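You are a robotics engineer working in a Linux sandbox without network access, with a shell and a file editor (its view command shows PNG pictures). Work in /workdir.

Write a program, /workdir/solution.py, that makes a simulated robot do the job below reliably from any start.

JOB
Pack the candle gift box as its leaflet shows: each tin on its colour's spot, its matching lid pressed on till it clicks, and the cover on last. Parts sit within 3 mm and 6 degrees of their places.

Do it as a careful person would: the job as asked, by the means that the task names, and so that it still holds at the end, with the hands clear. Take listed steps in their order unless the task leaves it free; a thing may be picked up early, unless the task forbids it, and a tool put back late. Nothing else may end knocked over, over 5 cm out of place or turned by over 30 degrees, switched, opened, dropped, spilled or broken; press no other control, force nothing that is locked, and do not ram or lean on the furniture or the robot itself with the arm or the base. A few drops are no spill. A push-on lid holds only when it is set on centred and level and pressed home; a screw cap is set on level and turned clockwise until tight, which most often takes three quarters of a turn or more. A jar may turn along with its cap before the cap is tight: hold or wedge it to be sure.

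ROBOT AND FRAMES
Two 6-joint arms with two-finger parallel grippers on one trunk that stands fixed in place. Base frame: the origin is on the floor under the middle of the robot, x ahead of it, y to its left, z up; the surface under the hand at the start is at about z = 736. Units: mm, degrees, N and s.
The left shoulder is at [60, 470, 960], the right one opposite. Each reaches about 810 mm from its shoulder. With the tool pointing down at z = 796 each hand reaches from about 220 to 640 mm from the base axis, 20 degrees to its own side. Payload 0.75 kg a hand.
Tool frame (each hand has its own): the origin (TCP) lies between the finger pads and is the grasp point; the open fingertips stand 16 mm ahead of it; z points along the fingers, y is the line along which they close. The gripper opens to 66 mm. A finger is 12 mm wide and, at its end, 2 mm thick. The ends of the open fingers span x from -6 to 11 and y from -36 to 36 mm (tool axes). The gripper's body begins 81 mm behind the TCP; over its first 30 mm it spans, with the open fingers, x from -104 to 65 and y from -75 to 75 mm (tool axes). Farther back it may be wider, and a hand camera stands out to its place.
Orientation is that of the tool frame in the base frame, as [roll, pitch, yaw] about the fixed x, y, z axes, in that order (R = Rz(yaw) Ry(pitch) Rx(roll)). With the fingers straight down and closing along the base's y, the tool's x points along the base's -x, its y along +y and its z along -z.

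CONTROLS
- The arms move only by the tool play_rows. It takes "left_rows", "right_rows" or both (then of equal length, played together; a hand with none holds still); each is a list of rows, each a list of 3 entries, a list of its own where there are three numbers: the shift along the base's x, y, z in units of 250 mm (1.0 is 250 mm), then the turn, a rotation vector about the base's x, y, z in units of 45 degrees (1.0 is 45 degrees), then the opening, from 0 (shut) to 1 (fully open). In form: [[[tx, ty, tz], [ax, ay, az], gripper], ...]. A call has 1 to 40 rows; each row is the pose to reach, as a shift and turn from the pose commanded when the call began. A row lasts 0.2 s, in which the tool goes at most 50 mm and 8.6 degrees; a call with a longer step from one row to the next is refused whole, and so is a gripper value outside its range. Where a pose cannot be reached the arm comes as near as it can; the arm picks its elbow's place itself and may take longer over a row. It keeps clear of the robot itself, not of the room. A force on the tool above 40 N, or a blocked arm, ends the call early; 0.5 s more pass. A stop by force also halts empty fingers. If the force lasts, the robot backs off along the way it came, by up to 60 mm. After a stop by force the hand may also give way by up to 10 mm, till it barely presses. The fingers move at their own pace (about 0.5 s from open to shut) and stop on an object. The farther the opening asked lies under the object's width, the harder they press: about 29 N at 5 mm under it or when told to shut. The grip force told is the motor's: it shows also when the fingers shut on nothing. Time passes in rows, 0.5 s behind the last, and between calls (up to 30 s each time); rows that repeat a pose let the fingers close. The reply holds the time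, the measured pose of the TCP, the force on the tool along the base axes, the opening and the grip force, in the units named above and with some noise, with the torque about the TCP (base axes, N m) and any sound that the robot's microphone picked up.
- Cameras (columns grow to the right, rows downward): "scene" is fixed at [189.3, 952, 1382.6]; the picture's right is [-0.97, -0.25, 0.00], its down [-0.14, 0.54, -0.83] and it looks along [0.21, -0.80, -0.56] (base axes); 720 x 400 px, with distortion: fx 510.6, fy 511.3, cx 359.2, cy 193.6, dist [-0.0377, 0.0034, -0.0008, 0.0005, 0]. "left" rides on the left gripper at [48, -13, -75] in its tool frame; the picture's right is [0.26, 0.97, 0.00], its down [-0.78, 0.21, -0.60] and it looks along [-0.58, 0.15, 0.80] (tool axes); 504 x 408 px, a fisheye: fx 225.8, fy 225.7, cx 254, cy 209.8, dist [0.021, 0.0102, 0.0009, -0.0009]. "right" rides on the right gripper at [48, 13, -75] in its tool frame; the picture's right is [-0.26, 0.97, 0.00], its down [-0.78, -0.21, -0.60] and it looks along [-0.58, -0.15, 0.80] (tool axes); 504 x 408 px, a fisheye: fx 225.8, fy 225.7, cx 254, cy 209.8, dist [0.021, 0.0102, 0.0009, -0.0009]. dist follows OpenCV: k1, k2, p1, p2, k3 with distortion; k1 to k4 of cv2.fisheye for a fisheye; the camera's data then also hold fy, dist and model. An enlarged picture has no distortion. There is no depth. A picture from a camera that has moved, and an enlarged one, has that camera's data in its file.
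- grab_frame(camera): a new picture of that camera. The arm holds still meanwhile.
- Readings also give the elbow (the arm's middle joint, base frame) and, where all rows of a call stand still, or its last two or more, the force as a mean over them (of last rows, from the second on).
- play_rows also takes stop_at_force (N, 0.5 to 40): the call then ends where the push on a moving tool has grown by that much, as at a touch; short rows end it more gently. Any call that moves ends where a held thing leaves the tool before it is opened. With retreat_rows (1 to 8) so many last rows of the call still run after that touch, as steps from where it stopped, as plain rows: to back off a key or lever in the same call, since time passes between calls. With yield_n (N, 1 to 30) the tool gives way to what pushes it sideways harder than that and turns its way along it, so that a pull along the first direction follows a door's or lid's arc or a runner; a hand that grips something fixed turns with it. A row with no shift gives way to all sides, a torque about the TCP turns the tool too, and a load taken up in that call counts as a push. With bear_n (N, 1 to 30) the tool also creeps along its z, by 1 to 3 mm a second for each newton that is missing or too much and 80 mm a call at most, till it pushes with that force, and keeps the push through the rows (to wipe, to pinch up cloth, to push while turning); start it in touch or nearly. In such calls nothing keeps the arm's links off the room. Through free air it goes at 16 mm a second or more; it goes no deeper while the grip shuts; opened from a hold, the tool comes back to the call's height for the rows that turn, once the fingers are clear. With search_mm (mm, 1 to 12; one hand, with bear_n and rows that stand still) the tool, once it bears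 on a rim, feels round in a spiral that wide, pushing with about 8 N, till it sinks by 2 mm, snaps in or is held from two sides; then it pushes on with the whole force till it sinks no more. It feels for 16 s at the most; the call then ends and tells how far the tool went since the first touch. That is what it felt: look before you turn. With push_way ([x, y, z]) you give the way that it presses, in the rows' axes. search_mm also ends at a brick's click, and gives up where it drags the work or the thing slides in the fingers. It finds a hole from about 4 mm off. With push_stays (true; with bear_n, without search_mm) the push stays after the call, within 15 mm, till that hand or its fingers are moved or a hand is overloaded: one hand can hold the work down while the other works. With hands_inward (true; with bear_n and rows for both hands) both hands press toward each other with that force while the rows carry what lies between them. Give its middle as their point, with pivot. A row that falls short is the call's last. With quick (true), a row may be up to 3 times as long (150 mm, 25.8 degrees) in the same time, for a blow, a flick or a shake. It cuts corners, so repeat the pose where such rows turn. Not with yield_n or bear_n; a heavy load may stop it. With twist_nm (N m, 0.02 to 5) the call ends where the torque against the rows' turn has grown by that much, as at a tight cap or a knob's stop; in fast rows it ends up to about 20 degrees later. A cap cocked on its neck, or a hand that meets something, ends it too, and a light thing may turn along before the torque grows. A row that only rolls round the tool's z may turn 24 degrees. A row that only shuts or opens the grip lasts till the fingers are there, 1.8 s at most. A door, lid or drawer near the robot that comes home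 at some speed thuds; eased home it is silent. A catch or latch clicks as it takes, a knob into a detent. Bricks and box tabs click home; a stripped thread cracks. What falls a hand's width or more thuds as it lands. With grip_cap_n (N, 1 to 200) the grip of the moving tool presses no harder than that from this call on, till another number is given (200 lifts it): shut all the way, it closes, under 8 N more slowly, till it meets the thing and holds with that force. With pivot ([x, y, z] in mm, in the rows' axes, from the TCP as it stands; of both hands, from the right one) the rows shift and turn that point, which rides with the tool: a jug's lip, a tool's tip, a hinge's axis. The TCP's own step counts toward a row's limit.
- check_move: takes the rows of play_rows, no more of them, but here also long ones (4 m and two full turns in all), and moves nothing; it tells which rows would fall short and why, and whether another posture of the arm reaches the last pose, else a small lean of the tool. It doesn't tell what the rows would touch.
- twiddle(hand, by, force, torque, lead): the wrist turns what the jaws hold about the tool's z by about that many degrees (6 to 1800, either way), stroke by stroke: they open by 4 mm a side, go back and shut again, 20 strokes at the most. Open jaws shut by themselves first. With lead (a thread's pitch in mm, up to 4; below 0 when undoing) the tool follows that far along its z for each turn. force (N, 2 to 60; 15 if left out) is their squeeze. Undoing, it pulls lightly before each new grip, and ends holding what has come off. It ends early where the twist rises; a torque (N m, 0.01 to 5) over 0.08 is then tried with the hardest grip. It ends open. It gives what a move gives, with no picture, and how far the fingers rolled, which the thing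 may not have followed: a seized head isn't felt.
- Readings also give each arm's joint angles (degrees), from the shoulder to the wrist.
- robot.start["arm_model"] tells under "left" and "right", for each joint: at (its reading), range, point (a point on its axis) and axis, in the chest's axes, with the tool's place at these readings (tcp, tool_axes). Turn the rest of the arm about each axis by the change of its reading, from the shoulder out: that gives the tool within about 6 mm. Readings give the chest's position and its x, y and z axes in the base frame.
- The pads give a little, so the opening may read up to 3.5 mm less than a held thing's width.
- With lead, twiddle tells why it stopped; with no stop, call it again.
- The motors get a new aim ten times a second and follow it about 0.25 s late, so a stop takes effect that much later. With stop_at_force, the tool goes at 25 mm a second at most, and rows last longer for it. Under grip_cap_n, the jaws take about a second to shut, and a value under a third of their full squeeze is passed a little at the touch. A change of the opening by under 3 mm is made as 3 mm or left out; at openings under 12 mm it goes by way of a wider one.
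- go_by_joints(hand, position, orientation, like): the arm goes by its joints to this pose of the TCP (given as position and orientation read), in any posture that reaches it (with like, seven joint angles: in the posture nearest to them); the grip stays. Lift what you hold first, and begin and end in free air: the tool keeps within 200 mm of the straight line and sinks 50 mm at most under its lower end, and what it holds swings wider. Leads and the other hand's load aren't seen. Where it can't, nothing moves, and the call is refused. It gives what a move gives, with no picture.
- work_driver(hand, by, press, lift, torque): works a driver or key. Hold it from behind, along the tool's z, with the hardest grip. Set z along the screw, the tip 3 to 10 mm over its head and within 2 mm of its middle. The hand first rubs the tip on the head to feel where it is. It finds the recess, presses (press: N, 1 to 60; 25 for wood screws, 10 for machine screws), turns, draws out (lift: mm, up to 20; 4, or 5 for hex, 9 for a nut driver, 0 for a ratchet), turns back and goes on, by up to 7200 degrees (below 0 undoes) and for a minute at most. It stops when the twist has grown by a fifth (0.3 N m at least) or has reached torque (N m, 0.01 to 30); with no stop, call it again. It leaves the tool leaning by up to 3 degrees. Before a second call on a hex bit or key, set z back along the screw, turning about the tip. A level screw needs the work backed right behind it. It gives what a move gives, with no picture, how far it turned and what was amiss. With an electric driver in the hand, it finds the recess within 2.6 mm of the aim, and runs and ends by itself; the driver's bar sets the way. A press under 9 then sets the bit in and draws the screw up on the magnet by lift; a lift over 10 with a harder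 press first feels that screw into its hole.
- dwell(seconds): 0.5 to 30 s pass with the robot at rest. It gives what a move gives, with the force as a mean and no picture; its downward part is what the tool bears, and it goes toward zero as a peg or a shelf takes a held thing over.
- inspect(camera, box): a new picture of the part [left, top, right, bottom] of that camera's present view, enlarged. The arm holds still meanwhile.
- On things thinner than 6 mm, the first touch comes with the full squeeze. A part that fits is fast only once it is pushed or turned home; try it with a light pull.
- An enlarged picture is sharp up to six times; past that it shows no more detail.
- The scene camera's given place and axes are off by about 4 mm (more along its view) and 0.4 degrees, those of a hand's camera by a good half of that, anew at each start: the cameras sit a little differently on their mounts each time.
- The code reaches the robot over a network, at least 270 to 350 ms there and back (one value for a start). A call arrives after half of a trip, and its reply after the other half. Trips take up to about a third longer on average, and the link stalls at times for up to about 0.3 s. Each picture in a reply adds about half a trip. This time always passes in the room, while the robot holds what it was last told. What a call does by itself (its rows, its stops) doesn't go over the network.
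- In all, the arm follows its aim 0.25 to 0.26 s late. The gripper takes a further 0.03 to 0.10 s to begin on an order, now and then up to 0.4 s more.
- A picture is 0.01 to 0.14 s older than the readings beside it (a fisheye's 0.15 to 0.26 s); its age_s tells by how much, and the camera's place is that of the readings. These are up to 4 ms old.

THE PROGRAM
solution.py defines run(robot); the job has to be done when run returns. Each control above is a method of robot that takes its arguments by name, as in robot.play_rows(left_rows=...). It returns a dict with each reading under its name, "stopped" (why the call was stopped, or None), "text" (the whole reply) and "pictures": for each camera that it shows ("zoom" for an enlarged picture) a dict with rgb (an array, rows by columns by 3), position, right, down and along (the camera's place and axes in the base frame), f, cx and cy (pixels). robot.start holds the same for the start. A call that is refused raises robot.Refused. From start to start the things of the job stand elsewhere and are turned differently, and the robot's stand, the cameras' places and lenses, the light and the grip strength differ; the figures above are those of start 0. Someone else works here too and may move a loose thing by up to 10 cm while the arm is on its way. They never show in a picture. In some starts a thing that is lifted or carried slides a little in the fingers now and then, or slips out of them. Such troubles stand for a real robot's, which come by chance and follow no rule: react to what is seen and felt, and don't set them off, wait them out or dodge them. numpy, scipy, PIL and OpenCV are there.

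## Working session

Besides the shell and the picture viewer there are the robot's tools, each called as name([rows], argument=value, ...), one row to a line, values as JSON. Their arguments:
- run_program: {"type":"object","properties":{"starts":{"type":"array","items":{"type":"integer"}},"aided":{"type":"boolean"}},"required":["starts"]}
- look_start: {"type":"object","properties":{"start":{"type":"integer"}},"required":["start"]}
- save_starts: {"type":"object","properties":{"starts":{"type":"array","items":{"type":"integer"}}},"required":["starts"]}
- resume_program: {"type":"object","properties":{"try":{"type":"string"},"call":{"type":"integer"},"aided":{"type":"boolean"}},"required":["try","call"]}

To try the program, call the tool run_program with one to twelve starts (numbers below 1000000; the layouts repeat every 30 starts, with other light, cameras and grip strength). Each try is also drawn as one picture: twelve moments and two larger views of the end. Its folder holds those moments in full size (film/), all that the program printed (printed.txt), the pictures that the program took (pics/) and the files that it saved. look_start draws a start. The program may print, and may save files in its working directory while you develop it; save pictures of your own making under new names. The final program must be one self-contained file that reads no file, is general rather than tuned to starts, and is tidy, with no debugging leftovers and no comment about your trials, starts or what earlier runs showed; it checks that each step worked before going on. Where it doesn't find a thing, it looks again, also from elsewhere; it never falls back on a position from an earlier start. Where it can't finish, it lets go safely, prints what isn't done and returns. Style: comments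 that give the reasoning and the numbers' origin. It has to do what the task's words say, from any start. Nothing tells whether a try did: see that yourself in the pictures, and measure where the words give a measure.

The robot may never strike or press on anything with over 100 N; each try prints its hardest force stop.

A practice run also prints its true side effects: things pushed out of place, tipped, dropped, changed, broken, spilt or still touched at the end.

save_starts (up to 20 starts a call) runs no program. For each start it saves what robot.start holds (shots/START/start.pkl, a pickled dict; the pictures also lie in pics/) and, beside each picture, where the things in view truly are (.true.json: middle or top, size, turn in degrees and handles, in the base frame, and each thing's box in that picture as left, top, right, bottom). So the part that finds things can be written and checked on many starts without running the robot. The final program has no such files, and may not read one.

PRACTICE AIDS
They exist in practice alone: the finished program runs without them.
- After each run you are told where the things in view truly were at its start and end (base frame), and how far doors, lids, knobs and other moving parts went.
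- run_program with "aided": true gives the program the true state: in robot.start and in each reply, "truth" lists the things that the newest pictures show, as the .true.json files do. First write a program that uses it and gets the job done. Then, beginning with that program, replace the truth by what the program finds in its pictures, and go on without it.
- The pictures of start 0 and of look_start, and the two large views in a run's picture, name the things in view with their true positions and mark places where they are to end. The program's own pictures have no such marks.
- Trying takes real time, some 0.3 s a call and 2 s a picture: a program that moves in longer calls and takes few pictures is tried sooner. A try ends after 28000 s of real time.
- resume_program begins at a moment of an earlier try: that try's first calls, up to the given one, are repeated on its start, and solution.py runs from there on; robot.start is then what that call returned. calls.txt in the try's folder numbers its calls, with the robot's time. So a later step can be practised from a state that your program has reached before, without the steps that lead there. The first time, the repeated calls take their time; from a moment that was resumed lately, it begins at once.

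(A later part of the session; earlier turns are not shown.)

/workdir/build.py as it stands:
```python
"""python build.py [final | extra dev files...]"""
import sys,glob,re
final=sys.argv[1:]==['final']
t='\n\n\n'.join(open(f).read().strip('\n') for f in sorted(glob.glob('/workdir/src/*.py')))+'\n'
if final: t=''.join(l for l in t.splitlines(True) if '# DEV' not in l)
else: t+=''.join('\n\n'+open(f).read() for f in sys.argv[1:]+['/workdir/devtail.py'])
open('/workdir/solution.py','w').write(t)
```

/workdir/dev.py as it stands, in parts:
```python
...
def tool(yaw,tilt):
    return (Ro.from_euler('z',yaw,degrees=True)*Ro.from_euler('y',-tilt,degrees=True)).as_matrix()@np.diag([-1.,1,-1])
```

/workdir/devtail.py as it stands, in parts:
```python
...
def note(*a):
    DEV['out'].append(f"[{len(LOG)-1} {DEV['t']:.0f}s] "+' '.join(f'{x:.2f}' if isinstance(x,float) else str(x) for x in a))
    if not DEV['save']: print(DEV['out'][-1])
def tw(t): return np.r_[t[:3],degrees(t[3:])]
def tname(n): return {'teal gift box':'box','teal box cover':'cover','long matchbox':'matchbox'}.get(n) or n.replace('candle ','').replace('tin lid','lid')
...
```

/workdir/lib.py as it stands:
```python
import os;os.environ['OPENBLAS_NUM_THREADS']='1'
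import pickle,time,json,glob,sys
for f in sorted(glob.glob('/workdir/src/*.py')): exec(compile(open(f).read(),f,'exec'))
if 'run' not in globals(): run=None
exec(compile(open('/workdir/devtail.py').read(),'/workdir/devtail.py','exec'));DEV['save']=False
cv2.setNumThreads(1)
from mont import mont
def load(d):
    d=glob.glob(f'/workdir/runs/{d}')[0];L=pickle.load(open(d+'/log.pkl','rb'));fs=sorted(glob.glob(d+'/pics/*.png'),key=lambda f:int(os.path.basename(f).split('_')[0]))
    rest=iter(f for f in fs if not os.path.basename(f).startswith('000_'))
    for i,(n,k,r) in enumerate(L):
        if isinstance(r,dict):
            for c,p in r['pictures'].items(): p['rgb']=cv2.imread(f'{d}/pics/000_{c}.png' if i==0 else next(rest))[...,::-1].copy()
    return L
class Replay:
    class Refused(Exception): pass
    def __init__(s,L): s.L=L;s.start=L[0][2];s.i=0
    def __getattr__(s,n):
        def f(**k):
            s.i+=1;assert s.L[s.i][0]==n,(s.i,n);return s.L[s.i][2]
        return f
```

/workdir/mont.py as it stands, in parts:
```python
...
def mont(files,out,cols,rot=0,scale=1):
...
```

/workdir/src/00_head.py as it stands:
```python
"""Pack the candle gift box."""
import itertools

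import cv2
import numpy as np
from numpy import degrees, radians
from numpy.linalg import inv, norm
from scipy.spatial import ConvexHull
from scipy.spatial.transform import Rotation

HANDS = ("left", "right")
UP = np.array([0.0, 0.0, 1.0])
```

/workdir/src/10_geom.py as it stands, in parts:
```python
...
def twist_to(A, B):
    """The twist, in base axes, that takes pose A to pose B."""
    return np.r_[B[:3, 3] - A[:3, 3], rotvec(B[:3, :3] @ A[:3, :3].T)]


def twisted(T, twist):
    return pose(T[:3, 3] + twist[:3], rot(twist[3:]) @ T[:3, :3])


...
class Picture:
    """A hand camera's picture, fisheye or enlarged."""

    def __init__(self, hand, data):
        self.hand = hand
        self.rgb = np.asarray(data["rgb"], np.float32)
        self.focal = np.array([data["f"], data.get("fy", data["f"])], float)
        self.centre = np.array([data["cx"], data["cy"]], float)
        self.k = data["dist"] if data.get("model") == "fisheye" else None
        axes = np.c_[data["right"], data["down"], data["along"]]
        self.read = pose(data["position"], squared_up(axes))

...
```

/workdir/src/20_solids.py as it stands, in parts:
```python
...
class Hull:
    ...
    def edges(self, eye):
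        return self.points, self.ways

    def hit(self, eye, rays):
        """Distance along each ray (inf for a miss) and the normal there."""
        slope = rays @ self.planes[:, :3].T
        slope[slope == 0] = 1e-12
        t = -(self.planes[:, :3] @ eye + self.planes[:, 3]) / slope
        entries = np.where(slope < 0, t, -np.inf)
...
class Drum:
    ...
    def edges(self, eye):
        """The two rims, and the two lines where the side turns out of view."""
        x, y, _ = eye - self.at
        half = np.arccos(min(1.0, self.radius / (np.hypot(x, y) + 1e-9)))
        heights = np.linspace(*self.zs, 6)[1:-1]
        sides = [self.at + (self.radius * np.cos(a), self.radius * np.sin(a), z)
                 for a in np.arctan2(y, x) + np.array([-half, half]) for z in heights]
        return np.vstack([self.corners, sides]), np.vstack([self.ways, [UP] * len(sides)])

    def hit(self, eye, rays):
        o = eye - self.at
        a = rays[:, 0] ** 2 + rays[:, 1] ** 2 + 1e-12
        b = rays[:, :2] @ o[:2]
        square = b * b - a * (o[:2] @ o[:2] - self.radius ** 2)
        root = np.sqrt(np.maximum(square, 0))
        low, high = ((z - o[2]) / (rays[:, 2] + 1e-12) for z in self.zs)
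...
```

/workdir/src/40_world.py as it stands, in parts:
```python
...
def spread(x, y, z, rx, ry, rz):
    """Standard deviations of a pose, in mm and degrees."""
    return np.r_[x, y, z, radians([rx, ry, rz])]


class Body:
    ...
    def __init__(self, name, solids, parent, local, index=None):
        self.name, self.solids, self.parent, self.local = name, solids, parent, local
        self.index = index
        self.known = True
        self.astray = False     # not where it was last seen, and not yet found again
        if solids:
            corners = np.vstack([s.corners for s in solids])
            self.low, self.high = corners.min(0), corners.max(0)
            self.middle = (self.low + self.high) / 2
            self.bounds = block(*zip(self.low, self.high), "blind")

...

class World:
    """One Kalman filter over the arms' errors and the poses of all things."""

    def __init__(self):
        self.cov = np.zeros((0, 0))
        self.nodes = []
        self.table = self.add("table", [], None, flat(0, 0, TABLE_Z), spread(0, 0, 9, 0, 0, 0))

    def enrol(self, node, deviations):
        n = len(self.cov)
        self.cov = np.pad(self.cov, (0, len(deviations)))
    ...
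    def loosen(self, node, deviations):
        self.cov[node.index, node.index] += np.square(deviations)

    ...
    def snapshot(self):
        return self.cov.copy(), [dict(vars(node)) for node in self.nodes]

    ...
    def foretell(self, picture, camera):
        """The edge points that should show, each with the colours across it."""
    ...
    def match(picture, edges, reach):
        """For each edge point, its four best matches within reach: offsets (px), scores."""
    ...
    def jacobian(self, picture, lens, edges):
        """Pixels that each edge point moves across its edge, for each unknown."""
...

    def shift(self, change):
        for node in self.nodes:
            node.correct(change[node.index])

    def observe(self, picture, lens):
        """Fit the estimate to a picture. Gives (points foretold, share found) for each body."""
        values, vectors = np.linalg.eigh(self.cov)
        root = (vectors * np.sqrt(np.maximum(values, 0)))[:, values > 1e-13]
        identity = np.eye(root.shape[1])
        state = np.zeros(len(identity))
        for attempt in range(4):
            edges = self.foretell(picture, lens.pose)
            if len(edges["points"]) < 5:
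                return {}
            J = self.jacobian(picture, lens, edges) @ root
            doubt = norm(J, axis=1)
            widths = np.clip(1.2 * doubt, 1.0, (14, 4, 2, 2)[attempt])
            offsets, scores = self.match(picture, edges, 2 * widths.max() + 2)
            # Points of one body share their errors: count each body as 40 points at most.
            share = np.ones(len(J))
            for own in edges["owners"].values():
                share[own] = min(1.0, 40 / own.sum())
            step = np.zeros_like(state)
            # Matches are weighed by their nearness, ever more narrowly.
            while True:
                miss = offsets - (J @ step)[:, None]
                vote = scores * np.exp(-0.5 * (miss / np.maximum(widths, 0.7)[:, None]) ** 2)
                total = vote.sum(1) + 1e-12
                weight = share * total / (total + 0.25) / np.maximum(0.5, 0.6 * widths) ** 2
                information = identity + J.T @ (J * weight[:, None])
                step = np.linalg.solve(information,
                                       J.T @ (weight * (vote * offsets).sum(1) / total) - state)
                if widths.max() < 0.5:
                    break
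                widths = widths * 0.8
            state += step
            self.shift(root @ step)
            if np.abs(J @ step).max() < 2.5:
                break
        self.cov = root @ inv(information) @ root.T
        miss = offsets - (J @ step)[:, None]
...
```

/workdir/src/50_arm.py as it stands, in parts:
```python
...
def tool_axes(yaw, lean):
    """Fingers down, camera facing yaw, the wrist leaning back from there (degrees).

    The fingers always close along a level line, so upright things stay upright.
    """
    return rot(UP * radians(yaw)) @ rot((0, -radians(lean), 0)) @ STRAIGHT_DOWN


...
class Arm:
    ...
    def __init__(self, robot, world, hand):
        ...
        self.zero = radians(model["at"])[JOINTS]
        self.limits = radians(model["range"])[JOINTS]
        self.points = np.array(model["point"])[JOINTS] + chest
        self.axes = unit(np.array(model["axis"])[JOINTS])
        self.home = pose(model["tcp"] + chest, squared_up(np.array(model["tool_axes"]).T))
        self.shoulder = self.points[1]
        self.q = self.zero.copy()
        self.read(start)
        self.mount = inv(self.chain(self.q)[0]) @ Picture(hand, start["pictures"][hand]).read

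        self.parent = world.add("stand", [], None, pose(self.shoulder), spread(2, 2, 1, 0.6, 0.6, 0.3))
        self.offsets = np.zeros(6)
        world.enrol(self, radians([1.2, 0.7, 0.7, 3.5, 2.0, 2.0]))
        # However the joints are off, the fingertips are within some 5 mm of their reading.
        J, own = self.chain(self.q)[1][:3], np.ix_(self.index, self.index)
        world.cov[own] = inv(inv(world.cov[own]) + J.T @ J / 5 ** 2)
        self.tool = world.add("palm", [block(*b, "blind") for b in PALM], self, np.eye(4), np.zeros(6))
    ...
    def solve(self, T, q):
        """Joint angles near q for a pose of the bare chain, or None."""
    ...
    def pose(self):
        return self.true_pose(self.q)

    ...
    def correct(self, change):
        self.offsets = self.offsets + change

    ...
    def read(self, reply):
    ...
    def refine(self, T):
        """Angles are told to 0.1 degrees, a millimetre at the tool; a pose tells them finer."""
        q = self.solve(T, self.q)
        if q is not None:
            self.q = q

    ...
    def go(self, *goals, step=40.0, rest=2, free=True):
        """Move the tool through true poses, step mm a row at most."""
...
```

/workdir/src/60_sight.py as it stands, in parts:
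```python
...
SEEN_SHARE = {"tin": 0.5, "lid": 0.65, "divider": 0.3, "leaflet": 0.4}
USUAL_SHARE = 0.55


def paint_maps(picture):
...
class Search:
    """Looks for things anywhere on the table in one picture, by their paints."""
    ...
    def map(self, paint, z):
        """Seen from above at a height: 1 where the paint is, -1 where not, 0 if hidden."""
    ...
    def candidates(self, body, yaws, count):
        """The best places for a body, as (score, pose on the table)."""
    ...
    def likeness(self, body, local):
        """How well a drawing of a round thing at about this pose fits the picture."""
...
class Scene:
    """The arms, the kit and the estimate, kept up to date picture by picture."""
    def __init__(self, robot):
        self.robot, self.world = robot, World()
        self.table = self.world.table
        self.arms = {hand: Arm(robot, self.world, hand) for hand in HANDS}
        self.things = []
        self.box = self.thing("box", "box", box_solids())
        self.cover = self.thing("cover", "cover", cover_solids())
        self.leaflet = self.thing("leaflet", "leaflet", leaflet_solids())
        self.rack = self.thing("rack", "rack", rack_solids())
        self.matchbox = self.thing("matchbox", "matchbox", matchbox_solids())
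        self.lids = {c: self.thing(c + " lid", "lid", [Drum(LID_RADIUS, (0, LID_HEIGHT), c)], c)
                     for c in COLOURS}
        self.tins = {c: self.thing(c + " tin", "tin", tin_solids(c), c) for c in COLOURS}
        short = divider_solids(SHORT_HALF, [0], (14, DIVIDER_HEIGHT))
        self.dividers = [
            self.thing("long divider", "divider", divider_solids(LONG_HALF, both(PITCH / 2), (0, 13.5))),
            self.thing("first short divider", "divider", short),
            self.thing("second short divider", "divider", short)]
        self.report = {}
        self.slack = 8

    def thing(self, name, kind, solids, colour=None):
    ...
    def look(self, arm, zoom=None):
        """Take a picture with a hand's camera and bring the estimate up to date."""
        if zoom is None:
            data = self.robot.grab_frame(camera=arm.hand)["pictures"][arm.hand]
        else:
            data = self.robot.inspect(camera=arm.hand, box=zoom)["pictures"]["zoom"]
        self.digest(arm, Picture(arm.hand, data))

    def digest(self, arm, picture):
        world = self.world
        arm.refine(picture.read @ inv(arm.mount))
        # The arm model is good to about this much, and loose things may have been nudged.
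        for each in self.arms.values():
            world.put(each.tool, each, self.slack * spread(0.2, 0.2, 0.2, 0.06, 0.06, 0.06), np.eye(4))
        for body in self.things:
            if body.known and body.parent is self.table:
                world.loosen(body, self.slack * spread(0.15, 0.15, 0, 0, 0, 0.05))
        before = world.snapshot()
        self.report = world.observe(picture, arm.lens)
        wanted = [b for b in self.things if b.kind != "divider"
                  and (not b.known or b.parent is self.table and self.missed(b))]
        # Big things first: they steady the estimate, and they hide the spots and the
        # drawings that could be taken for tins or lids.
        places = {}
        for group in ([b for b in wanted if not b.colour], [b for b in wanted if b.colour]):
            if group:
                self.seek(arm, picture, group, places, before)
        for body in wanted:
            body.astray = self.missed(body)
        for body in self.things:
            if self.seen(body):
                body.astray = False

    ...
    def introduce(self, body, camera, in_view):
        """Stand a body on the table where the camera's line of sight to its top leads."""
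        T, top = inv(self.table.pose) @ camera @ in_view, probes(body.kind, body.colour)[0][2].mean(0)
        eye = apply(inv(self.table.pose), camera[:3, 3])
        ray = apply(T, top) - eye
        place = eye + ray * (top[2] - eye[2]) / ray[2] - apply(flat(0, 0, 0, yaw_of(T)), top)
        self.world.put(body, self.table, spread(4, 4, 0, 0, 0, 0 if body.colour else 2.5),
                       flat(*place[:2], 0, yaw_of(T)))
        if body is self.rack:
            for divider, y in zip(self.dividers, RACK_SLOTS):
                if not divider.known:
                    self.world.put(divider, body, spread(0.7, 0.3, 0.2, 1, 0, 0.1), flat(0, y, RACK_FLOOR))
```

```bash
cd /workdir; python -c "
import pickle,numpy as np
np.set_printoptions(suppress=True,precision=2,linewidth=200)
L=pickle.load(open('runs/006_start4/log.pkl','rb'))
q0=L[3][1]['q'];p0=np.array(L[3][1]['left_position'])
for t,r in L[1:]:
    if t not in('up','x'): print(t,r['t'],np.array(r['left_position'])-p0,r['left_orientation'],np.degrees(r['q']-q0))
"
```

```text
move 2.5 [-0.4 -0.8  0.5] [-179.3, 15.6, 135.0] [ 0.11 -0.12  0.12  0.05 -0.2   0.06]
same2 5.8 [0. 0. 0.] [-179.3, 15.4, 135.0] [0. 0. 0. 0. 0. 0.]
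same2 9.1 [ 0.6 -0.3  0.1] [-179.3, 15.5, 135.0] [-0.02  0.05 -0.08  0.06 -0.06 -0.07]
same2 12.4 [-0.2  0.   0.6] [-179.3, 15.3, 135.0] [ 0.03 -0.06 -0.07 -0.09  0.23  0.11]
same2 15.7 [ 0.5 -0.4  0.5] [-179.3, 15.5, 135.1] [ 0.01 -0.01 -0.09 -0.01 -0.01  0.13]
same2 19.0 [ 0.7 -0.3 -0.5] [-179.3, 15.5, 135.0] [-0.03  0.14 -0.07  0.08 -0.15 -0.1 ]
same2 22.3 [ 0.3 -0.2  0.9] [-179.3, 15.5, 135.0] [-0.01 -0.1  -0.05  0.03  0.05 -0.03]
same2 25.6 [ 0.3 -0.2  0. ] [-179.3, 15.5, 135.1] [ 0.    0.01  0.    0.01 -0.12  0.09]
same8 30.1 [-0.3  0.1  0.4] [-179.3, 15.5, 135.0] [ 0.   -0.13  0.14  0.05 -0.1  -0.04]
same8 34.7 [-0.4  0.2 -0.8] [-179.3, 15.4, 135.0] [ 0.01  0.03  0.14  0.03 -0.18 -0.03]
same8 39.2 [ 0.2 -0.1  0.3] [-179.3, 15.4, 135.0] [-0.   -0.   -0.07 -0.01  0.07  0.01]
same8 43.9 [ 0.5  0.  -0.5] [-179.3, 15.4, 135.1] [-0.03  0.12 -0.07 -0.02 -0.05  0.09]
same8 48.4 [0.1 0.  0.7] [-179.3, 15.4, 135.0] [-0.01 -0.07 -0.05 -0.02  0.13  0.02]
same8 52.9 [ 0.5 -0.1 -0.5] [-179.3, 15.4, 135.1] [-0.01  0.13 -0.08 -0.03 -0.05  0.1 ]
same8 57.4 [ 0.3 -0.2  0.3] [-179.3, 15.5, 135.0] [-0.01 -0.02 -0.02  0.05 -0.06 -0.05]
shift 61.9 [ 0.5 -0.1  0.1] [-179.3, 15.4, 135.0] [-0.03  0.06 -0.12  0.    0.06 -0.03]
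shift 66.5 [ 0.2 -0.1 -0.2] [-179.2, 15.3, 135.0] [-0.04  0.11 -0.14  0.13  0.17 -0.14]
shift 71.0 [ 0.6 -0.2 -0.7] [-179.3, 15.3, 135.0] [-0.01  0.21 -0.2  -0.04  0.08  0.02]
shift 75.5 [ 1.1  0.  -0.2] [-179.2, 15.3, 135.0] [-0.13  0.21 -0.31  0.15  0.24 -0.24]
shift 80.1 [2.4 0.  0.8] [-179.3, 15.5, 135.0] [-0.21  0.16 -0.44  0.1   0.2  -0.26]
shift 84.7 [ 2.   0.3 -1.2] [-179.2, 15.2, 135.0] [-0.23  0.45 -0.49  0.16  0.28 -0.35]
shift 89.3 [ 2.2  0.1 -0.5] [-179.2, 15.2, 135.0] [-0.22  0.41 -0.59  0.13  0.42 -0.31]
shift 93.9 [ 2.8  0.2 -0.9] [-179.2, 15.2, 135.0] [-0.29  0.52 -0.68  0.16  0.4  -0.39]
shift 98.4 [ 4.   0.1 -0.7] [-179.2, 15.3, 135.0] [-0.38  0.62 -0.86  0.24  0.4  -0.54]
shift 102.9 [4.4 0.2 0.2] [-179.3, 15.3, 135.0] [-0.38  0.54 -0.96  0.04  0.55 -0.36]
stepz 106.3 [-1.   3.3  2.1] [-178.9, 13.8, 134.9] [-0.38  0.01 -0.88 -0.11  2.56 -0.29]
stepz 107.9 [-0.1  2.6  2.4] [-179.0, 14.1, 134.9] [-0.35  0.01 -0.9  -0.13  2.25 -0.25]
stepz 109.6 [1.1 2.2 2.8] [-179.1, 14.4, 134.9] [-0.38  0.02 -0.95 -0.14  1.98 -0.27]
stepz 111.3 [2.  1.6 3. ] [-179.2, 14.7, 134.9] [-0.36  0.03 -0.95 -0.15  1.65 -0.25]
stepz 112.9 [3.1 0.8 3.1] [-179.2, 15.1, 134.9] [-0.39  0.06 -0.95  0.07  1.24 -0.46]
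stepz 114.6 [3.9 0.7 1.5] [-179.2, 15.3, 135.0] [-0.45  0.29 -0.87  0.21  0.74 -0.56]
stepz 116.2 [4.2 0.3 0.8] [-179.3, 15.3, 135.0] [-0.37  0.43 -0.93  0.02  0.63 -0.34]
stepz 117.8 [ 4.8  0.1 -1.4] [-179.3, 15.3, 135.1] [-0.38  0.79 -0.97  0.04  0.3  -0.29]
stepz 119.5 [ 5.  -0.2 -2.4] [-179.3, 15.4, 135.1] [-0.37  0.92 -0.92  0.12  0.02 -0.36]
stepz 121.2 [ 5.4 -0.6 -4.2] [-179.3, 15.5, 135.1] [-0.36  1.19 -0.89  0.22 -0.37 -0.46]
stepz 122.8 [ 6.  -0.7 -6.6] [-179.3, 15.5, 135.1] [-0.4   1.57 -0.92  0.3  -0.71 -0.58]
stepz 124.5 [ 5.4 -0.5 -8.6] [-179.3, 15.5, 135.0] [-0.39  1.74 -0.69  0.41 -1.1  -0.79]
stepz 126.2 [  5.   -0.2 -10.7] [-179.3, 15.5, 135.0] [-0.4   1.93 -0.49  0.49 -1.49 -0.89]
stepz 127.8 [  4.8   0.1 -12.7] [-179.3, 15.4, 135.0] [-0.41  2.18 -0.41  0.5  -1.71 -0.93]
yaw 129.2 [  4.8   0.1 -12.7] [-179.3, 15.4, 135.0] [-0.41  2.18 -0.41  0.5  -1.71 -0.93]
yaw 130.7 [  4.8   0.1 -12.7] [-179.3, 15.4, 135.0] [-0.41  2.18 -0.41  0.5  -1.71 -0.93]
yaw 132.2 [  5.    0.3 -14. ] [-179.4, 15.2, 135.2] [-0.35  2.4  -0.51  0.12 -1.7  -0.37]
yaw 133.7 [  5.    0.3 -14. ] [-179.4, 15.2, 135.2] [-0.35  2.4  -0.51  0.12 -1.7  -0.37]
yaw 135.1 [  6.2  -0.5 -13.7] [-179.3, 15.6, 135.7] [-0.37  2.42 -0.53  0.3  -2.1  -0.06]
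yaw 136.6 [  6.3  -0.5 -13.8] [-179.4, 15.7, 135.7] [-0.34  2.4  -0.45  0.17 -2.29  0.07]
yaw 138.0 [  5.8  -0.6 -13.9] [-179.2, 15.6, 135.9] [-0.35  2.41 -0.46  0.38 -2.15  0.08]
yaw 139.5 [  5.8  -0.6 -13.9] [-179.2, 15.6, 135.9] [-0.35  2.41 -0.46  0.38 -2.15  0.08]
yaw 141.0 [  6.4   0.2 -14. ] [-179.3, 15.6, 136.7] [-0.34  2.4  -0.41 -0.17 -2.29  1.32]
yaw 142.4 [  6.4   0.2 -14. ] [-179.3, 15.6, 136.7] [-0.34  2.4  -0.41 -0.17 -2.29  1.32]
yaw 143.9 [  5.9   0.1 -14.1] [-179.1, 15.5, 136.9] [-0.35  2.41 -0.42  0.05 -2.15  1.32]
yaw 145.3 [  5.8   1.2 -14.6] [-179.2, 15.4, 137.3] [-0.37  2.39 -0.29 -0.34 -2.23  2.01]
yaw 146.8 [  6.1   1.9 -14.7] [-179.3, 15.3, 137.7] [-0.37  2.4  -0.3  -0.75 -2.18  2.75]
yaw 148.2 [  6.1   1.9 -14.7] [-179.3, 15.3, 137.8] [-0.35  2.4  -0.3  -0.8  -2.19  2.9 ]
tiny 150.1 [  6.1   1.9 -14.7] [-179.3, 15.3, 137.8] [-0.35  2.4  -0.3  -0.8  -2.19  2.9 ]
tiny 152.0 [  6.1   1.9 -14.7] [-179.3, 15.3, 137.8] [-0.35  2.4  -0.3  -0.8  -2.19  2.9 ]
tiny 153.8 [  6.1   1.9 -14.7] [-179.3, 15.3, 137.8] [-0.35  2.4  -0.3  -0.8  -2.19  2.9 ]
tiny 155.7 [  6.1   1.9 -14.7] [-179.3, 15.3, 137.8] [-0.35  2.4  -0.3  -0.8  -2.19  2.9 ]
tiny 157.5 [  6.1   1.9 -14.7] [-179.3, 15.3, 137.8] [-0.35  2.4  -0.3  -0.8  -2.19  2.9 ]
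tiny 159.4 [  6.1   1.9 -14.7] [-179.3, 15.3, 137.8] [-0.35  2.4  -0.3  -0.8  -2.19  2.9 ]
tiny 161.3 [  6.1   1.9 -14.7] [-179.3, 15.3, 137.8] [-0.35  2.4  -0.3  -0.8  -2.19  2.9 ]
tiny 163.2 [  6.1   1.9 -14.7] [-179.3, 15.3, 137.8] [-0.35  2.4  -0.3  -0.8  -2.19  2.9 ]
stepy 164.8 [  5.9   1.6 -14.8] [-179.3, 15.3, 137.8] [-0.3   2.41 -0.29 -0.83 -2.22  2.97]
stepy 166.5 [  5.4   0.9 -14.9] [-179.3, 15.2, 137.8] [-0.16  2.45 -0.36 -0.94 -2.1   3.2 ]
stepy 168.2 [  5.3   0.9 -15.3] [-179.3, 15.2, 137.8] [-0.15  2.49 -0.33 -0.93 -2.18  3.2 ]
stepy 169.8 [  4.2   0.6 -15.6] [-179.3, 15.0, 137.8] [-0.01  2.49 -0.3  -1.08 -2.02  3.47]
stepy 171.5 [  4.2   0.6 -15.6] [-179.3, 15.0, 137.8] [-0.01  2.49 -0.3  -1.08 -2.02  3.47]
stepy 173.2 [  3.1  -0.5 -16.8] [-179.3, 14.8, 137.8] [ 0.24  2.67 -0.34 -1.26 -1.98  3.85]
stepy 174.9 [  2.3  -1.  -16.7] [-179.3, 14.7, 137.8] [ 0.38  2.64 -0.34 -1.37 -1.87  4.07]
stepy 176.5 [  2.9  -2.6 -16.3] [-179.3, 14.7, 137.8] [ 0.53  2.78 -0.68 -1.47 -1.67  4.31]
stepy 178.2 [  2.5  -3.1 -17. ] [-179.2, 14.7, 137.8] [ 0.57  2.87 -0.66 -1.29 -1.77  4.2 ]
stepy 179.8 [  2.5  -3.1 -17. ] [-179.2, 14.7, 137.8] [ 0.57  2.87 -0.66 -1.29 -1.77  4.2 ]
stepy 181.5 [  2.6  -4.8 -17.2] [-179.2, 14.7, 137.8] [ 0.78  3.04 -0.9  -1.39 -1.71  4.49]
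stepy 183.2 [  2.5  -6.5 -16.7] [-179.2, 14.7, 137.9] [ 1.01  3.1  -1.12 -1.56 -1.57  4.96]
stepy 184.8 [  1.9  -6.9 -17.1] [-179.2, 14.7, 137.9] [ 1.11  3.11 -1.04 -1.6  -1.67  5.08]
stepy 186.5 [  2.3  -7.9 -17.9] [-179.2, 14.7, 137.9] [ 1.2   3.34 -1.23 -1.63 -1.72  5.2 ]
```

```bash
cd /workdir && cat > e2.py <<'EOF'
def run(robot):
    S=Scene(robot);a=S.arms['left']
    S.arms['right'].go(pose((300,-420,960),tool_axes(0,0)))
    a.go(pose((400,200,850),tool_axes(-90,20)))
    def rel(d,n,hold=1,**k):
        rows=[[list(np.array(d)/250*(i+1)/n),[0,0,0],1] for i in range(n)]
        r=robot.play_rows(left_rows=rows+rows[-1:]*hold,**k);a.read(r);return tw(twist_to(P,a.pose))
    P=a.pose;rel([0,0,15],2);rel([0,0,-15],2);P=a.pose
    for n,k in((1,{}),(6,{}),(1,dict(quick=True)),(1,dict(stop_at_force=35)),(3,dict(yield_n=30))):
        E=[]
        for i in range(7): rel([0,0,15],2);E.append(rel([0,0,-15],n,**k))
        note(n,k,np.mean(E,0),np.std(E,0))
    for k in({},dict(quick=True),dict(stop_at_force=35),dict(yield_n=30),dict(twist_nm=4)):
        note(k,rel([0,6,-6],2,**k))
        for i in range(8): note('   ',rel([0,.3,0],1,**k))
EOF
python build.py e2.py
```

```text
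(no output)
```

run_program(starts=[0], aided=true)

```text
start 0: the program ran to its end; ended at 178 s after 119 calls; force stops 0; side effects: none; picture: runs/008_start0/film.png
truly, at the start (base frame, mm): teal gift box middle [539.0, 181.0, 752.0], turned -95.0 degrees; long divider middle [421.0, 411.0, 755.0], turned -88.0 degrees; short divider middle [385.0, 410.0, 755.0], turned -88.0 degrees; short divider middle [349.0, 408.0, 755.0], turned -88.0 degrees; purple candle tin middle [611.0, -94.0, 756.0], turned -132.0 degrees; pink candle tin middle [437.0, -169.0, 756.0], turned -105.0 degrees; yellow candle tin middle [617.0, -186.0, 756.0], turned -102.0 degrees; green candle tin middle [514.0, -87.0, 756.0], turned -93.0 degrees; blue candle tin middle [572.0, -10.0, 756.0], turned -75.0 degrees; orange candle tin middle [523.0, -174.0, 756.0], turned -47.0 degrees; long matchbox middle [369.0, 190.0, 757.0], turned -94.0 degrees; teal box cover middle [564.0, 423.0, 764.0], turned -92.0 degrees; purple tin lid middle [356.0, -8.0, 743.0], turned -87.0 degrees; pink tin lid middle [431.0, -72.0, 743.0], turned -94.0 degrees; yellow tin lid middle [359.0, -168.0, 743.0], turned -85.0 degrees; green tin lid middle [383.0, 85.0, 743.0], turned -95.0 degrees
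truly, at the end (base frame, mm): teal gift box middle [539.0, 181.0, 752.0], turned -95.0 degrees; long divider middle [421.0, 411.0, 755.0], turned -88.0 degrees; short divider middle [385.0, 410.0, 755.0], turned -88.0 degrees; short divider middle [349.0, 408.0, 755.0], turned -88.0 degrees; purple candle tin middle [611.0, -94.0, 756.0], turned -132.0 degrees; pink candle tin middle [437.0, -169.0, 756.0], turned -105.0 degrees; yellow candle tin middle [617.0, -186.0, 756.0], turned -102.0 degrees; blue candle tin middle [572.0, -10.0, 756.0], turned -75.0 degrees; orange candle tin middle [523.0, -174.0, 756.0], turned -47.0 degrees; long matchbox middle [369.0, 190.0, 757.0], turned -94.0 degrees; teal box cover middle [564.0, 423.0, 764.0], turned -92.0 degrees; purple tin lid middle [356.0, -8.0, 743.0], turned -87.0 degrees; pink tin lid middle [431.0, -72.0, 743.0], turned -94.0 degrees; yellow tin lid middle [359.0, -168.0, 743.0], turned -85.0 degrees; green tin lid middle [383.0, 85.0, 743.0], turned -95.0 degrees; blue tin lid middle [454.0, 22.0, 743.0], turned -94.0 degrees
```

```bash
cd /workdir && cut -c1-260 runs/008_start0/notes.txt
```

```text
[18 31s] 1 {} [ 0.76  0.16  0.23 -0.    0.09  0.09] [0.68 0.27 0.74 0.   0.07 0.13]
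[32 57s] 6 {} [ 0.39  0.69 -0.84  0.04  0.12  0.04] [0.37 0.28 0.84 0.07 0.13 0.06]
[46 76s] 1 {'quick': True} [ 1.74  0.16 -1.24  0.01  0.09  0.17] [0.58 0.32 0.61 0.03 0.09 0.14]
[60 98s] 1 {'stop_at_force': 35} [ 1.29  0.5  -0.64 -0.    0.05  0.17] [0.58 0.37 1.12 0.05 0.1  0.13]
[74 120s] 3 {'yield_n': 30} [ 1.86  0.77 -0.3  -0.    0.01  0.07] [0.56 0.2  0.86 0.   0.03 0.07]
[75 121s] {} [ 2.2  6.8 -7.9 -0.1 -0.  -0. ]
[76 123s]     [ 1.3   7.4  -8.5  -0.    0.09 -0.03]
[77 124s]     [ 1.4   7.4  -8.6  -0.    0.09 -0.03]
[78 125s]     [ 1.3   7.7  -8.8  -0.    0.09 -0.03]
[79 126s]     [ 1.3   7.7  -8.8  -0.    0.09 -0.03]
[80 128s]     [ 1.1   7.9  -8.8  -0.    0.19 -0.07]
[81 129s]     [ 1.1   7.9  -8.8  -0.    0.19 -0.07]
[82 130s]     [ 1.7   8.7  -8.8  -0.    0.09  0.07]
[83 131s]     [ 1.5   8.9  -9.1  -0.    0.09 -0.03]
[84 133s] {'quick': True} [  2.   14.6 -13.2  -0.1  -0.   -0. ]
[85 134s]     [  2.   14.6 -13.2  -0.1  -0.   -0. ]
[86 136s]     [  2.   14.6 -13.2  -0.1  -0.   -0. ]
[87 137s]     [  2.1   16.   -13.6   -0.     0.09  -0.03]
[88 138s]     [  2.1   16.   -13.6   -0.     0.09  -0.03]
[89 139s]     [  2.1   16.   -13.6   -0.     0.09  -0.03]
[90 141s]     [  2.4  16.4 -13.6  -0.1  -0.   -0. ]
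[91 142s]     [  2.4  16.4 -13.6  -0.1  -0.   -0. ]
[92 143s]     [  2.5   17.7  -14.3   -0.     0.09  -0.03]
[93 145s] {'stop_at_force': 35} [  1.7  22.1 -19.4  -0.1  -0.   -0.1]
[94 146s]     [  1.4   23.6  -20.    -0.1    0.09  -0.13]
[95 147s]     [  1.4   23.6  -20.    -0.1    0.09  -0.13]
[96 148s]     [  1.2   24.4  -20.8   -0.     0.19  -0.07]
[97 150s]     [  1.2   24.5  -20.8   -0.     0.19  -0.07]
[98 151s]     [  1.7   25.5  -20.7   -0.     0.19   0.03]
[99 152s]     [  1.7   25.5  -20.7   -0.     0.19   0.03]
[100 153s]     [  1.7   25.5  -20.7   -0.     0.19   0.03]
[101 155s]     [  1.7   25.5  -20.7   -0.     0.19   0.03]
[102 156s] {'yield_n': 30} [  2.3  31.4 -24.8  -0.1  -0.   -0. ]
[103 157s]     [  2.3  31.4 -24.8  -0.1  -0.   -0. ]
[104 159s]     [  2.3  31.4 -24.8  -0.1  -0.   -0. ]
[105 160s]     [  2.3  31.4 -24.8  -0.1  -0.   -0. ]
[106 161s]     [  2.5  32.6 -24.9  -0.1  -0.   -0. ]
[107 162s]     [  2.5  32.6 -24.9  -0.1  -0.   -0. ]
[108 164s]     [  2.5  32.6 -24.9  -0.1  -0.   -0. ]
[109 165s]     [  2.5  32.6 -24.9  -0.1  -0.   -0. ]
[110 166s]     [  2.    34.1  -25.8   -0.1    0.09  -0.03]
[111 168s] {'twist_nm': 4} [  2.6   39.5  -31.4   -0.1   -0.09  -0.07]
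[112 169s]     [  2.6   39.5  -31.4   -0.1   -0.09  -0.07]
[113 170s]     [  2.2  39.7 -32.6  -0.1  -0.   -0.1]
[114 172s]     [  2.3  39.8 -32.5  -0.1  -0.   -0. ]
[115 173s]     [  2.3  39.8 -32.5  -0.1  -0.   -0. ]
[116 174s]     [  2.3  39.8 -32.5  -0.1  -0.   -0. ]
[117 175s]     [  2.5   41.1  -32.9   -0.1    0.09  -0.03]
[118 177s]     [  2.5   41.5  -32.9   -0.1    0.19   0.03]
[119 178s]     [  2.5   41.6  -32.8   -0.1    0.09   0.07]
```

```bash
cd /workdir && python - <<'EOF'
p='src/40_world.py';t=open(p).read()
t=t[:t.index("    def shift(self, change):")]+'''    def shift(self, change):
        self.shifted = self.shifted + change
        for node in self.nodes:
            node.correct(change[node.index])

    def linearise(self, picture, slop, root, widest):
        """A picture's edges, their matches, and how the whitened unknowns move them."""
        arm = picture.arm
        for each, q in picture.postures.items():
            each.q = q
        arm.tool.local = twisted(np.eye(4), slop * self.slop)
        edges = self.foretell(picture, arm.lens.pose)
        J = self.jacobian(picture, arm.lens, edges)
        edges["J"] = np.c_[J @ root, J[:, arm.tool.index] * self.slop]
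        edges["widths"] = np.clip(1.2 * norm(edges["J"], axis=1), 1.0, widest)
        edges["offsets"], edges["scores"] = self.match(picture, edges, 2 * edges["widths"].max() + 2)
        # Points of one body share their errors, so a body counts for so many at most.
        edges["share"] = np.ones(len(J))
        for body, own in edges["owners"].items():
            edges["share"][own] = min(1.0, body.worth / own.sum())
        return edges

    def observe(self, pictures, rounds=(14, 4, 2, 2), start=None):
        """Fit the estimate to pictures, matching edges within so many px in each round.

        start is how far the unknowns already are from the mean that goes with the
        covariance. Gives (points foretold, share found) for each body in the last picture.
        """
        values, vectors = np.linalg.eigh(self.cov)
        root = (vectors * np.sqrt(np.maximum(values, 0)))[:, values > 1e-11]
        n = root.shape[1]
        state = np.zeros(n + 6 * len(pictures))
        if start is not None:
            state[:n] = np.linalg.pinv(root) @ start
        for widest in rounds:
            views = [self.linearise(picture, slop, root, widest)
                     for picture, slop in zip(pictures, state[n:].reshape(-1, 6))]
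            J = np.c_[np.vstack([v["J"][:, :n] for v in views]), block_diag(*(v["J"][:, n:] for v in views))]
            offsets, scores, widths, share = (np.concatenate([v[key] for v in views])
                                              for key in ("offsets", "scores", "widths", "share"))
            step = np.zeros_like(state)
            # Matches are weighed by their nearness, ever more narrowly.
            while widths.max() > 0.4:
                miss = offsets - (J @ step)[:, None]
                vote = scores * np.exp(-0.5 * (miss / np.maximum(widths, 0.7)[:, None]) ** 2)
                total = vote.sum(1) + 1e-12
                weight = share * total / (total + 0.25) / np.maximum(0.5, 0.6 * widths) ** 2
                information = np.eye(len(state)) + J.T @ (J * weight[:, None])
                step = np.linalg.solve(information,
                                       J.T @ (weight * (vote * offsets).sum(1) / total) - state)
                widths = widths * 0.8
            state += step
            self.shift(root @ step[:n])
            if np.abs(J @ step).max() < 2.5:
                break
        pictures[-1].arm.tool.local = twisted(np.eye(4), state[-6:] * self.slop)
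        self.cov = root @ inv(information)[:n, :n] @ root.T
        miss = offsets - (J @ step)[:, None]
        found = ((np.abs(miss) < 1.1) & (scores > 0.2)).any(1)[-len(views[-1]["J"]):]
        self.last = (views[-1], offsets[-len(found):], scores[-len(found):], miss[-len(found):], found)  # DEV
        return {b: (int(own.sum()), found[own].mean()) for b, own in views[-1]["owners"].items()}
'''
t=t.replace('''        self.nodes = []
''','''        self.nodes = []
        self.shifted = 0.0      # the sum of all corrections
        self.slop = SLOP
''').replace('''        self.astray = False ''','''        self.worth = 40         # edge points
        self.astray = False ''').replace('''

class World:''','''# What the model of an arm leaves unexplained in any one picture, from trial fits.
SLOP = spread(0.35, 0.35, 0.35, 0.07, 0.07, 0.07)


class World:''')
open(p,'w').write(t)
p='src/00_head.py';t=open(p).read();t=t.replace("from scipy.spatial import","from scipy.linalg import block_diag\nfrom scipy.spatial import");open(p,'w').write(t)
p='src/10_geom.py';t=open(p).read();t=t.replace('''hand, data):
        self.hand = hand
''','''arm, data):
        self.arm = arm
        self.postures = {}      # the joint angles of both arms at the time
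''');open(p,'w').write(t)
p='src/20_solids.py';t=open(p).read()
t=t.replace('''        return self.points, self.ways

''','''        return self.points, self.ways

    def distance(self, points):
        """How far outside the points are at the least."""
        return (points @ self.planes[:, :3].T + self.planes[:, 3]).max(1)

''').replace('''[UP] * len(sides)])

''','''[UP] * len(sides)])

    def distance(self, points):
        z = points[:, 2]
        return np.maximum(norm(points[:, :2] - self.at[:2], axis=1) - self.radius,
                          np.maximum(self.zs[0] - z, z - self.zs[1]))

''');open(p,'w').write(t)
p='src/50_arm.py';t=open(p).read();t=t.replace("Picture(hand, start","Picture(self, start");open(p,'w').write(t)
p='src/60_sight.py';t=open(p).read()
t=t.replace("        self.slack = 8\n",'''        self.leaflet.worth = 3      # only an obstacle, and only roughly modelled
        # Till the arms are calibrated the filter is kept eight times looser, so that an
        # early error cannot lock in. The pictures are kept to be fitted all at once.
        self.prior, self.album = self.world.cov.copy(), []
        self.world.slop, self.drift = 6 * SLOP, 8 * DRIFT
''').replace("USUAL_SHARE = 0.55\n","USUAL_SHARE = 0.55\nDRIFT = spread(0.15, 0.15, 0, 0, 0, 0.05)   # of a thing on the table, from picture to picture\n")
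a=t.index("        self.digest(arm, Picture");b=t.index("        wanted = [b")
t=t[:a]+'''        self.digest(arm, Picture(arm, data))

    def calibrate(self):
        """Fit the arms' errors and the layout to all pictures so far, afresh."""
        world = self.world
        start = world.shifted * (np.diag(self.prior) > 0)
        world.cov, world.slop, self.drift = self.prior.copy(), SLOP, DRIFT
        for body in self.things:
            if body.known:
                world.loosen(body, IN_RACK if body.kind == "divider" else self.vague(body, 8))
        self.report = world.observe(self.album, (8, 5, 3, 2, 1.5), start)
        self.album = None

    @staticmethod
    def vague(body, scale=1.0):
        """The doubt about a thing that stands on the table; round ones have no turn."""
        return scale * spread(4, 4, 0, 0, 0, 0 if body.colour else 2.5)

    def digest(self, arm, picture):
        world = self.world
        if picture.k is not None:
            arm.refine(picture.read @ inv(arm.mount))
        picture.postures = {each: each.q for each in self.arms.values()}
        if self.album is not None:
            self.album.append(picture)
        for body in self.things:
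            if body.known and body.parent is self.table:
                world.loosen(body, self.drift)
        before = world.snapshot()
        self.report = world.observe([picture])
'''+t[b:]
t=t.replace("world.observe(picture, arm.lens)","world.observe([picture])").replace("spread(4, 4, 0, 0, 0, 0 if body.colour else 2.5),\n                       flat","self.vague(body), flat").replace("spread(0.7, 0.3, 0.2, 1, 0, 0.1), flat","IN_RACK, flat").replace("DRIFT = ","IN_RACK = spread(0.7, 0.3, 0.2, 1, 0, 0.1)    # a divider's play in its groove\nDRIFT = ",1)
open(p,'w').write(t)
EOF
cat > t2.py <<'EOF'
from lib import *
import multiprocessing as mp
def one(d):
    DEV['save']=True;DEV['out']=[];L=load(d);S=Scene(Replay(L));tr=DEV['truth']
    for i,(n,k,r) in enumerate(L):
        if 'left_position' in r:
            for a in S.arms.values(): a.read(r)
        for h in HANDS:
            if h in r['pictures']:
                for t in r.get('truth') or []: tr[tname(t['name'])]=t
                S.digest(S.arms[h],Picture(S.arms[h],r['pictures'][h]))
                if i==32 and not S.tins['blue'].known:
                    p=S.album[-1];se=Search(S.world,p,p.arm.lens.pose);print(se.candidates(S.tins['blue'],[0.],3),[se.likeness(S.tins['blue'],l) for _,l in se.candidates(S.tins['blue'],[0.],3)]);mont([p.rgb.astype(np.uint8),se.paints['blue'].astype(np.uint8)*255],'tmp/v.png',2,scale=1.5)
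    t0=time.time();S.calibrate()
    E=np.array([b.pose[:2,3]-tr[b.name]['centre'][:2] for b in S.things if b.known and b.name in tr])
    return f"{d} {time.time()-t0:.0f}s err {E.mean(0)} sd {E.std(0)} dz {S.table.local[2,3]-tr['box']['foot_top_z'][0]:.1f}"
if __name__=='__main__':
  with mp.Pool(2) as P: print('\n'.join(P.map(one,sys.argv[1:])))
EOF
python t2.py 007_start0 007_start3 007_start8
```

```text
[] []
007_start0 5s err [-7.94  8.25] sd [1.25 0.62] dz 0.0
007_start3 5s err [-8.48 -8.86] sd [1.1  0.42] dz -2.0
007_start8 5s err [-0.41  2.26] sd [0.95 0.4 ] dz 0.6
```

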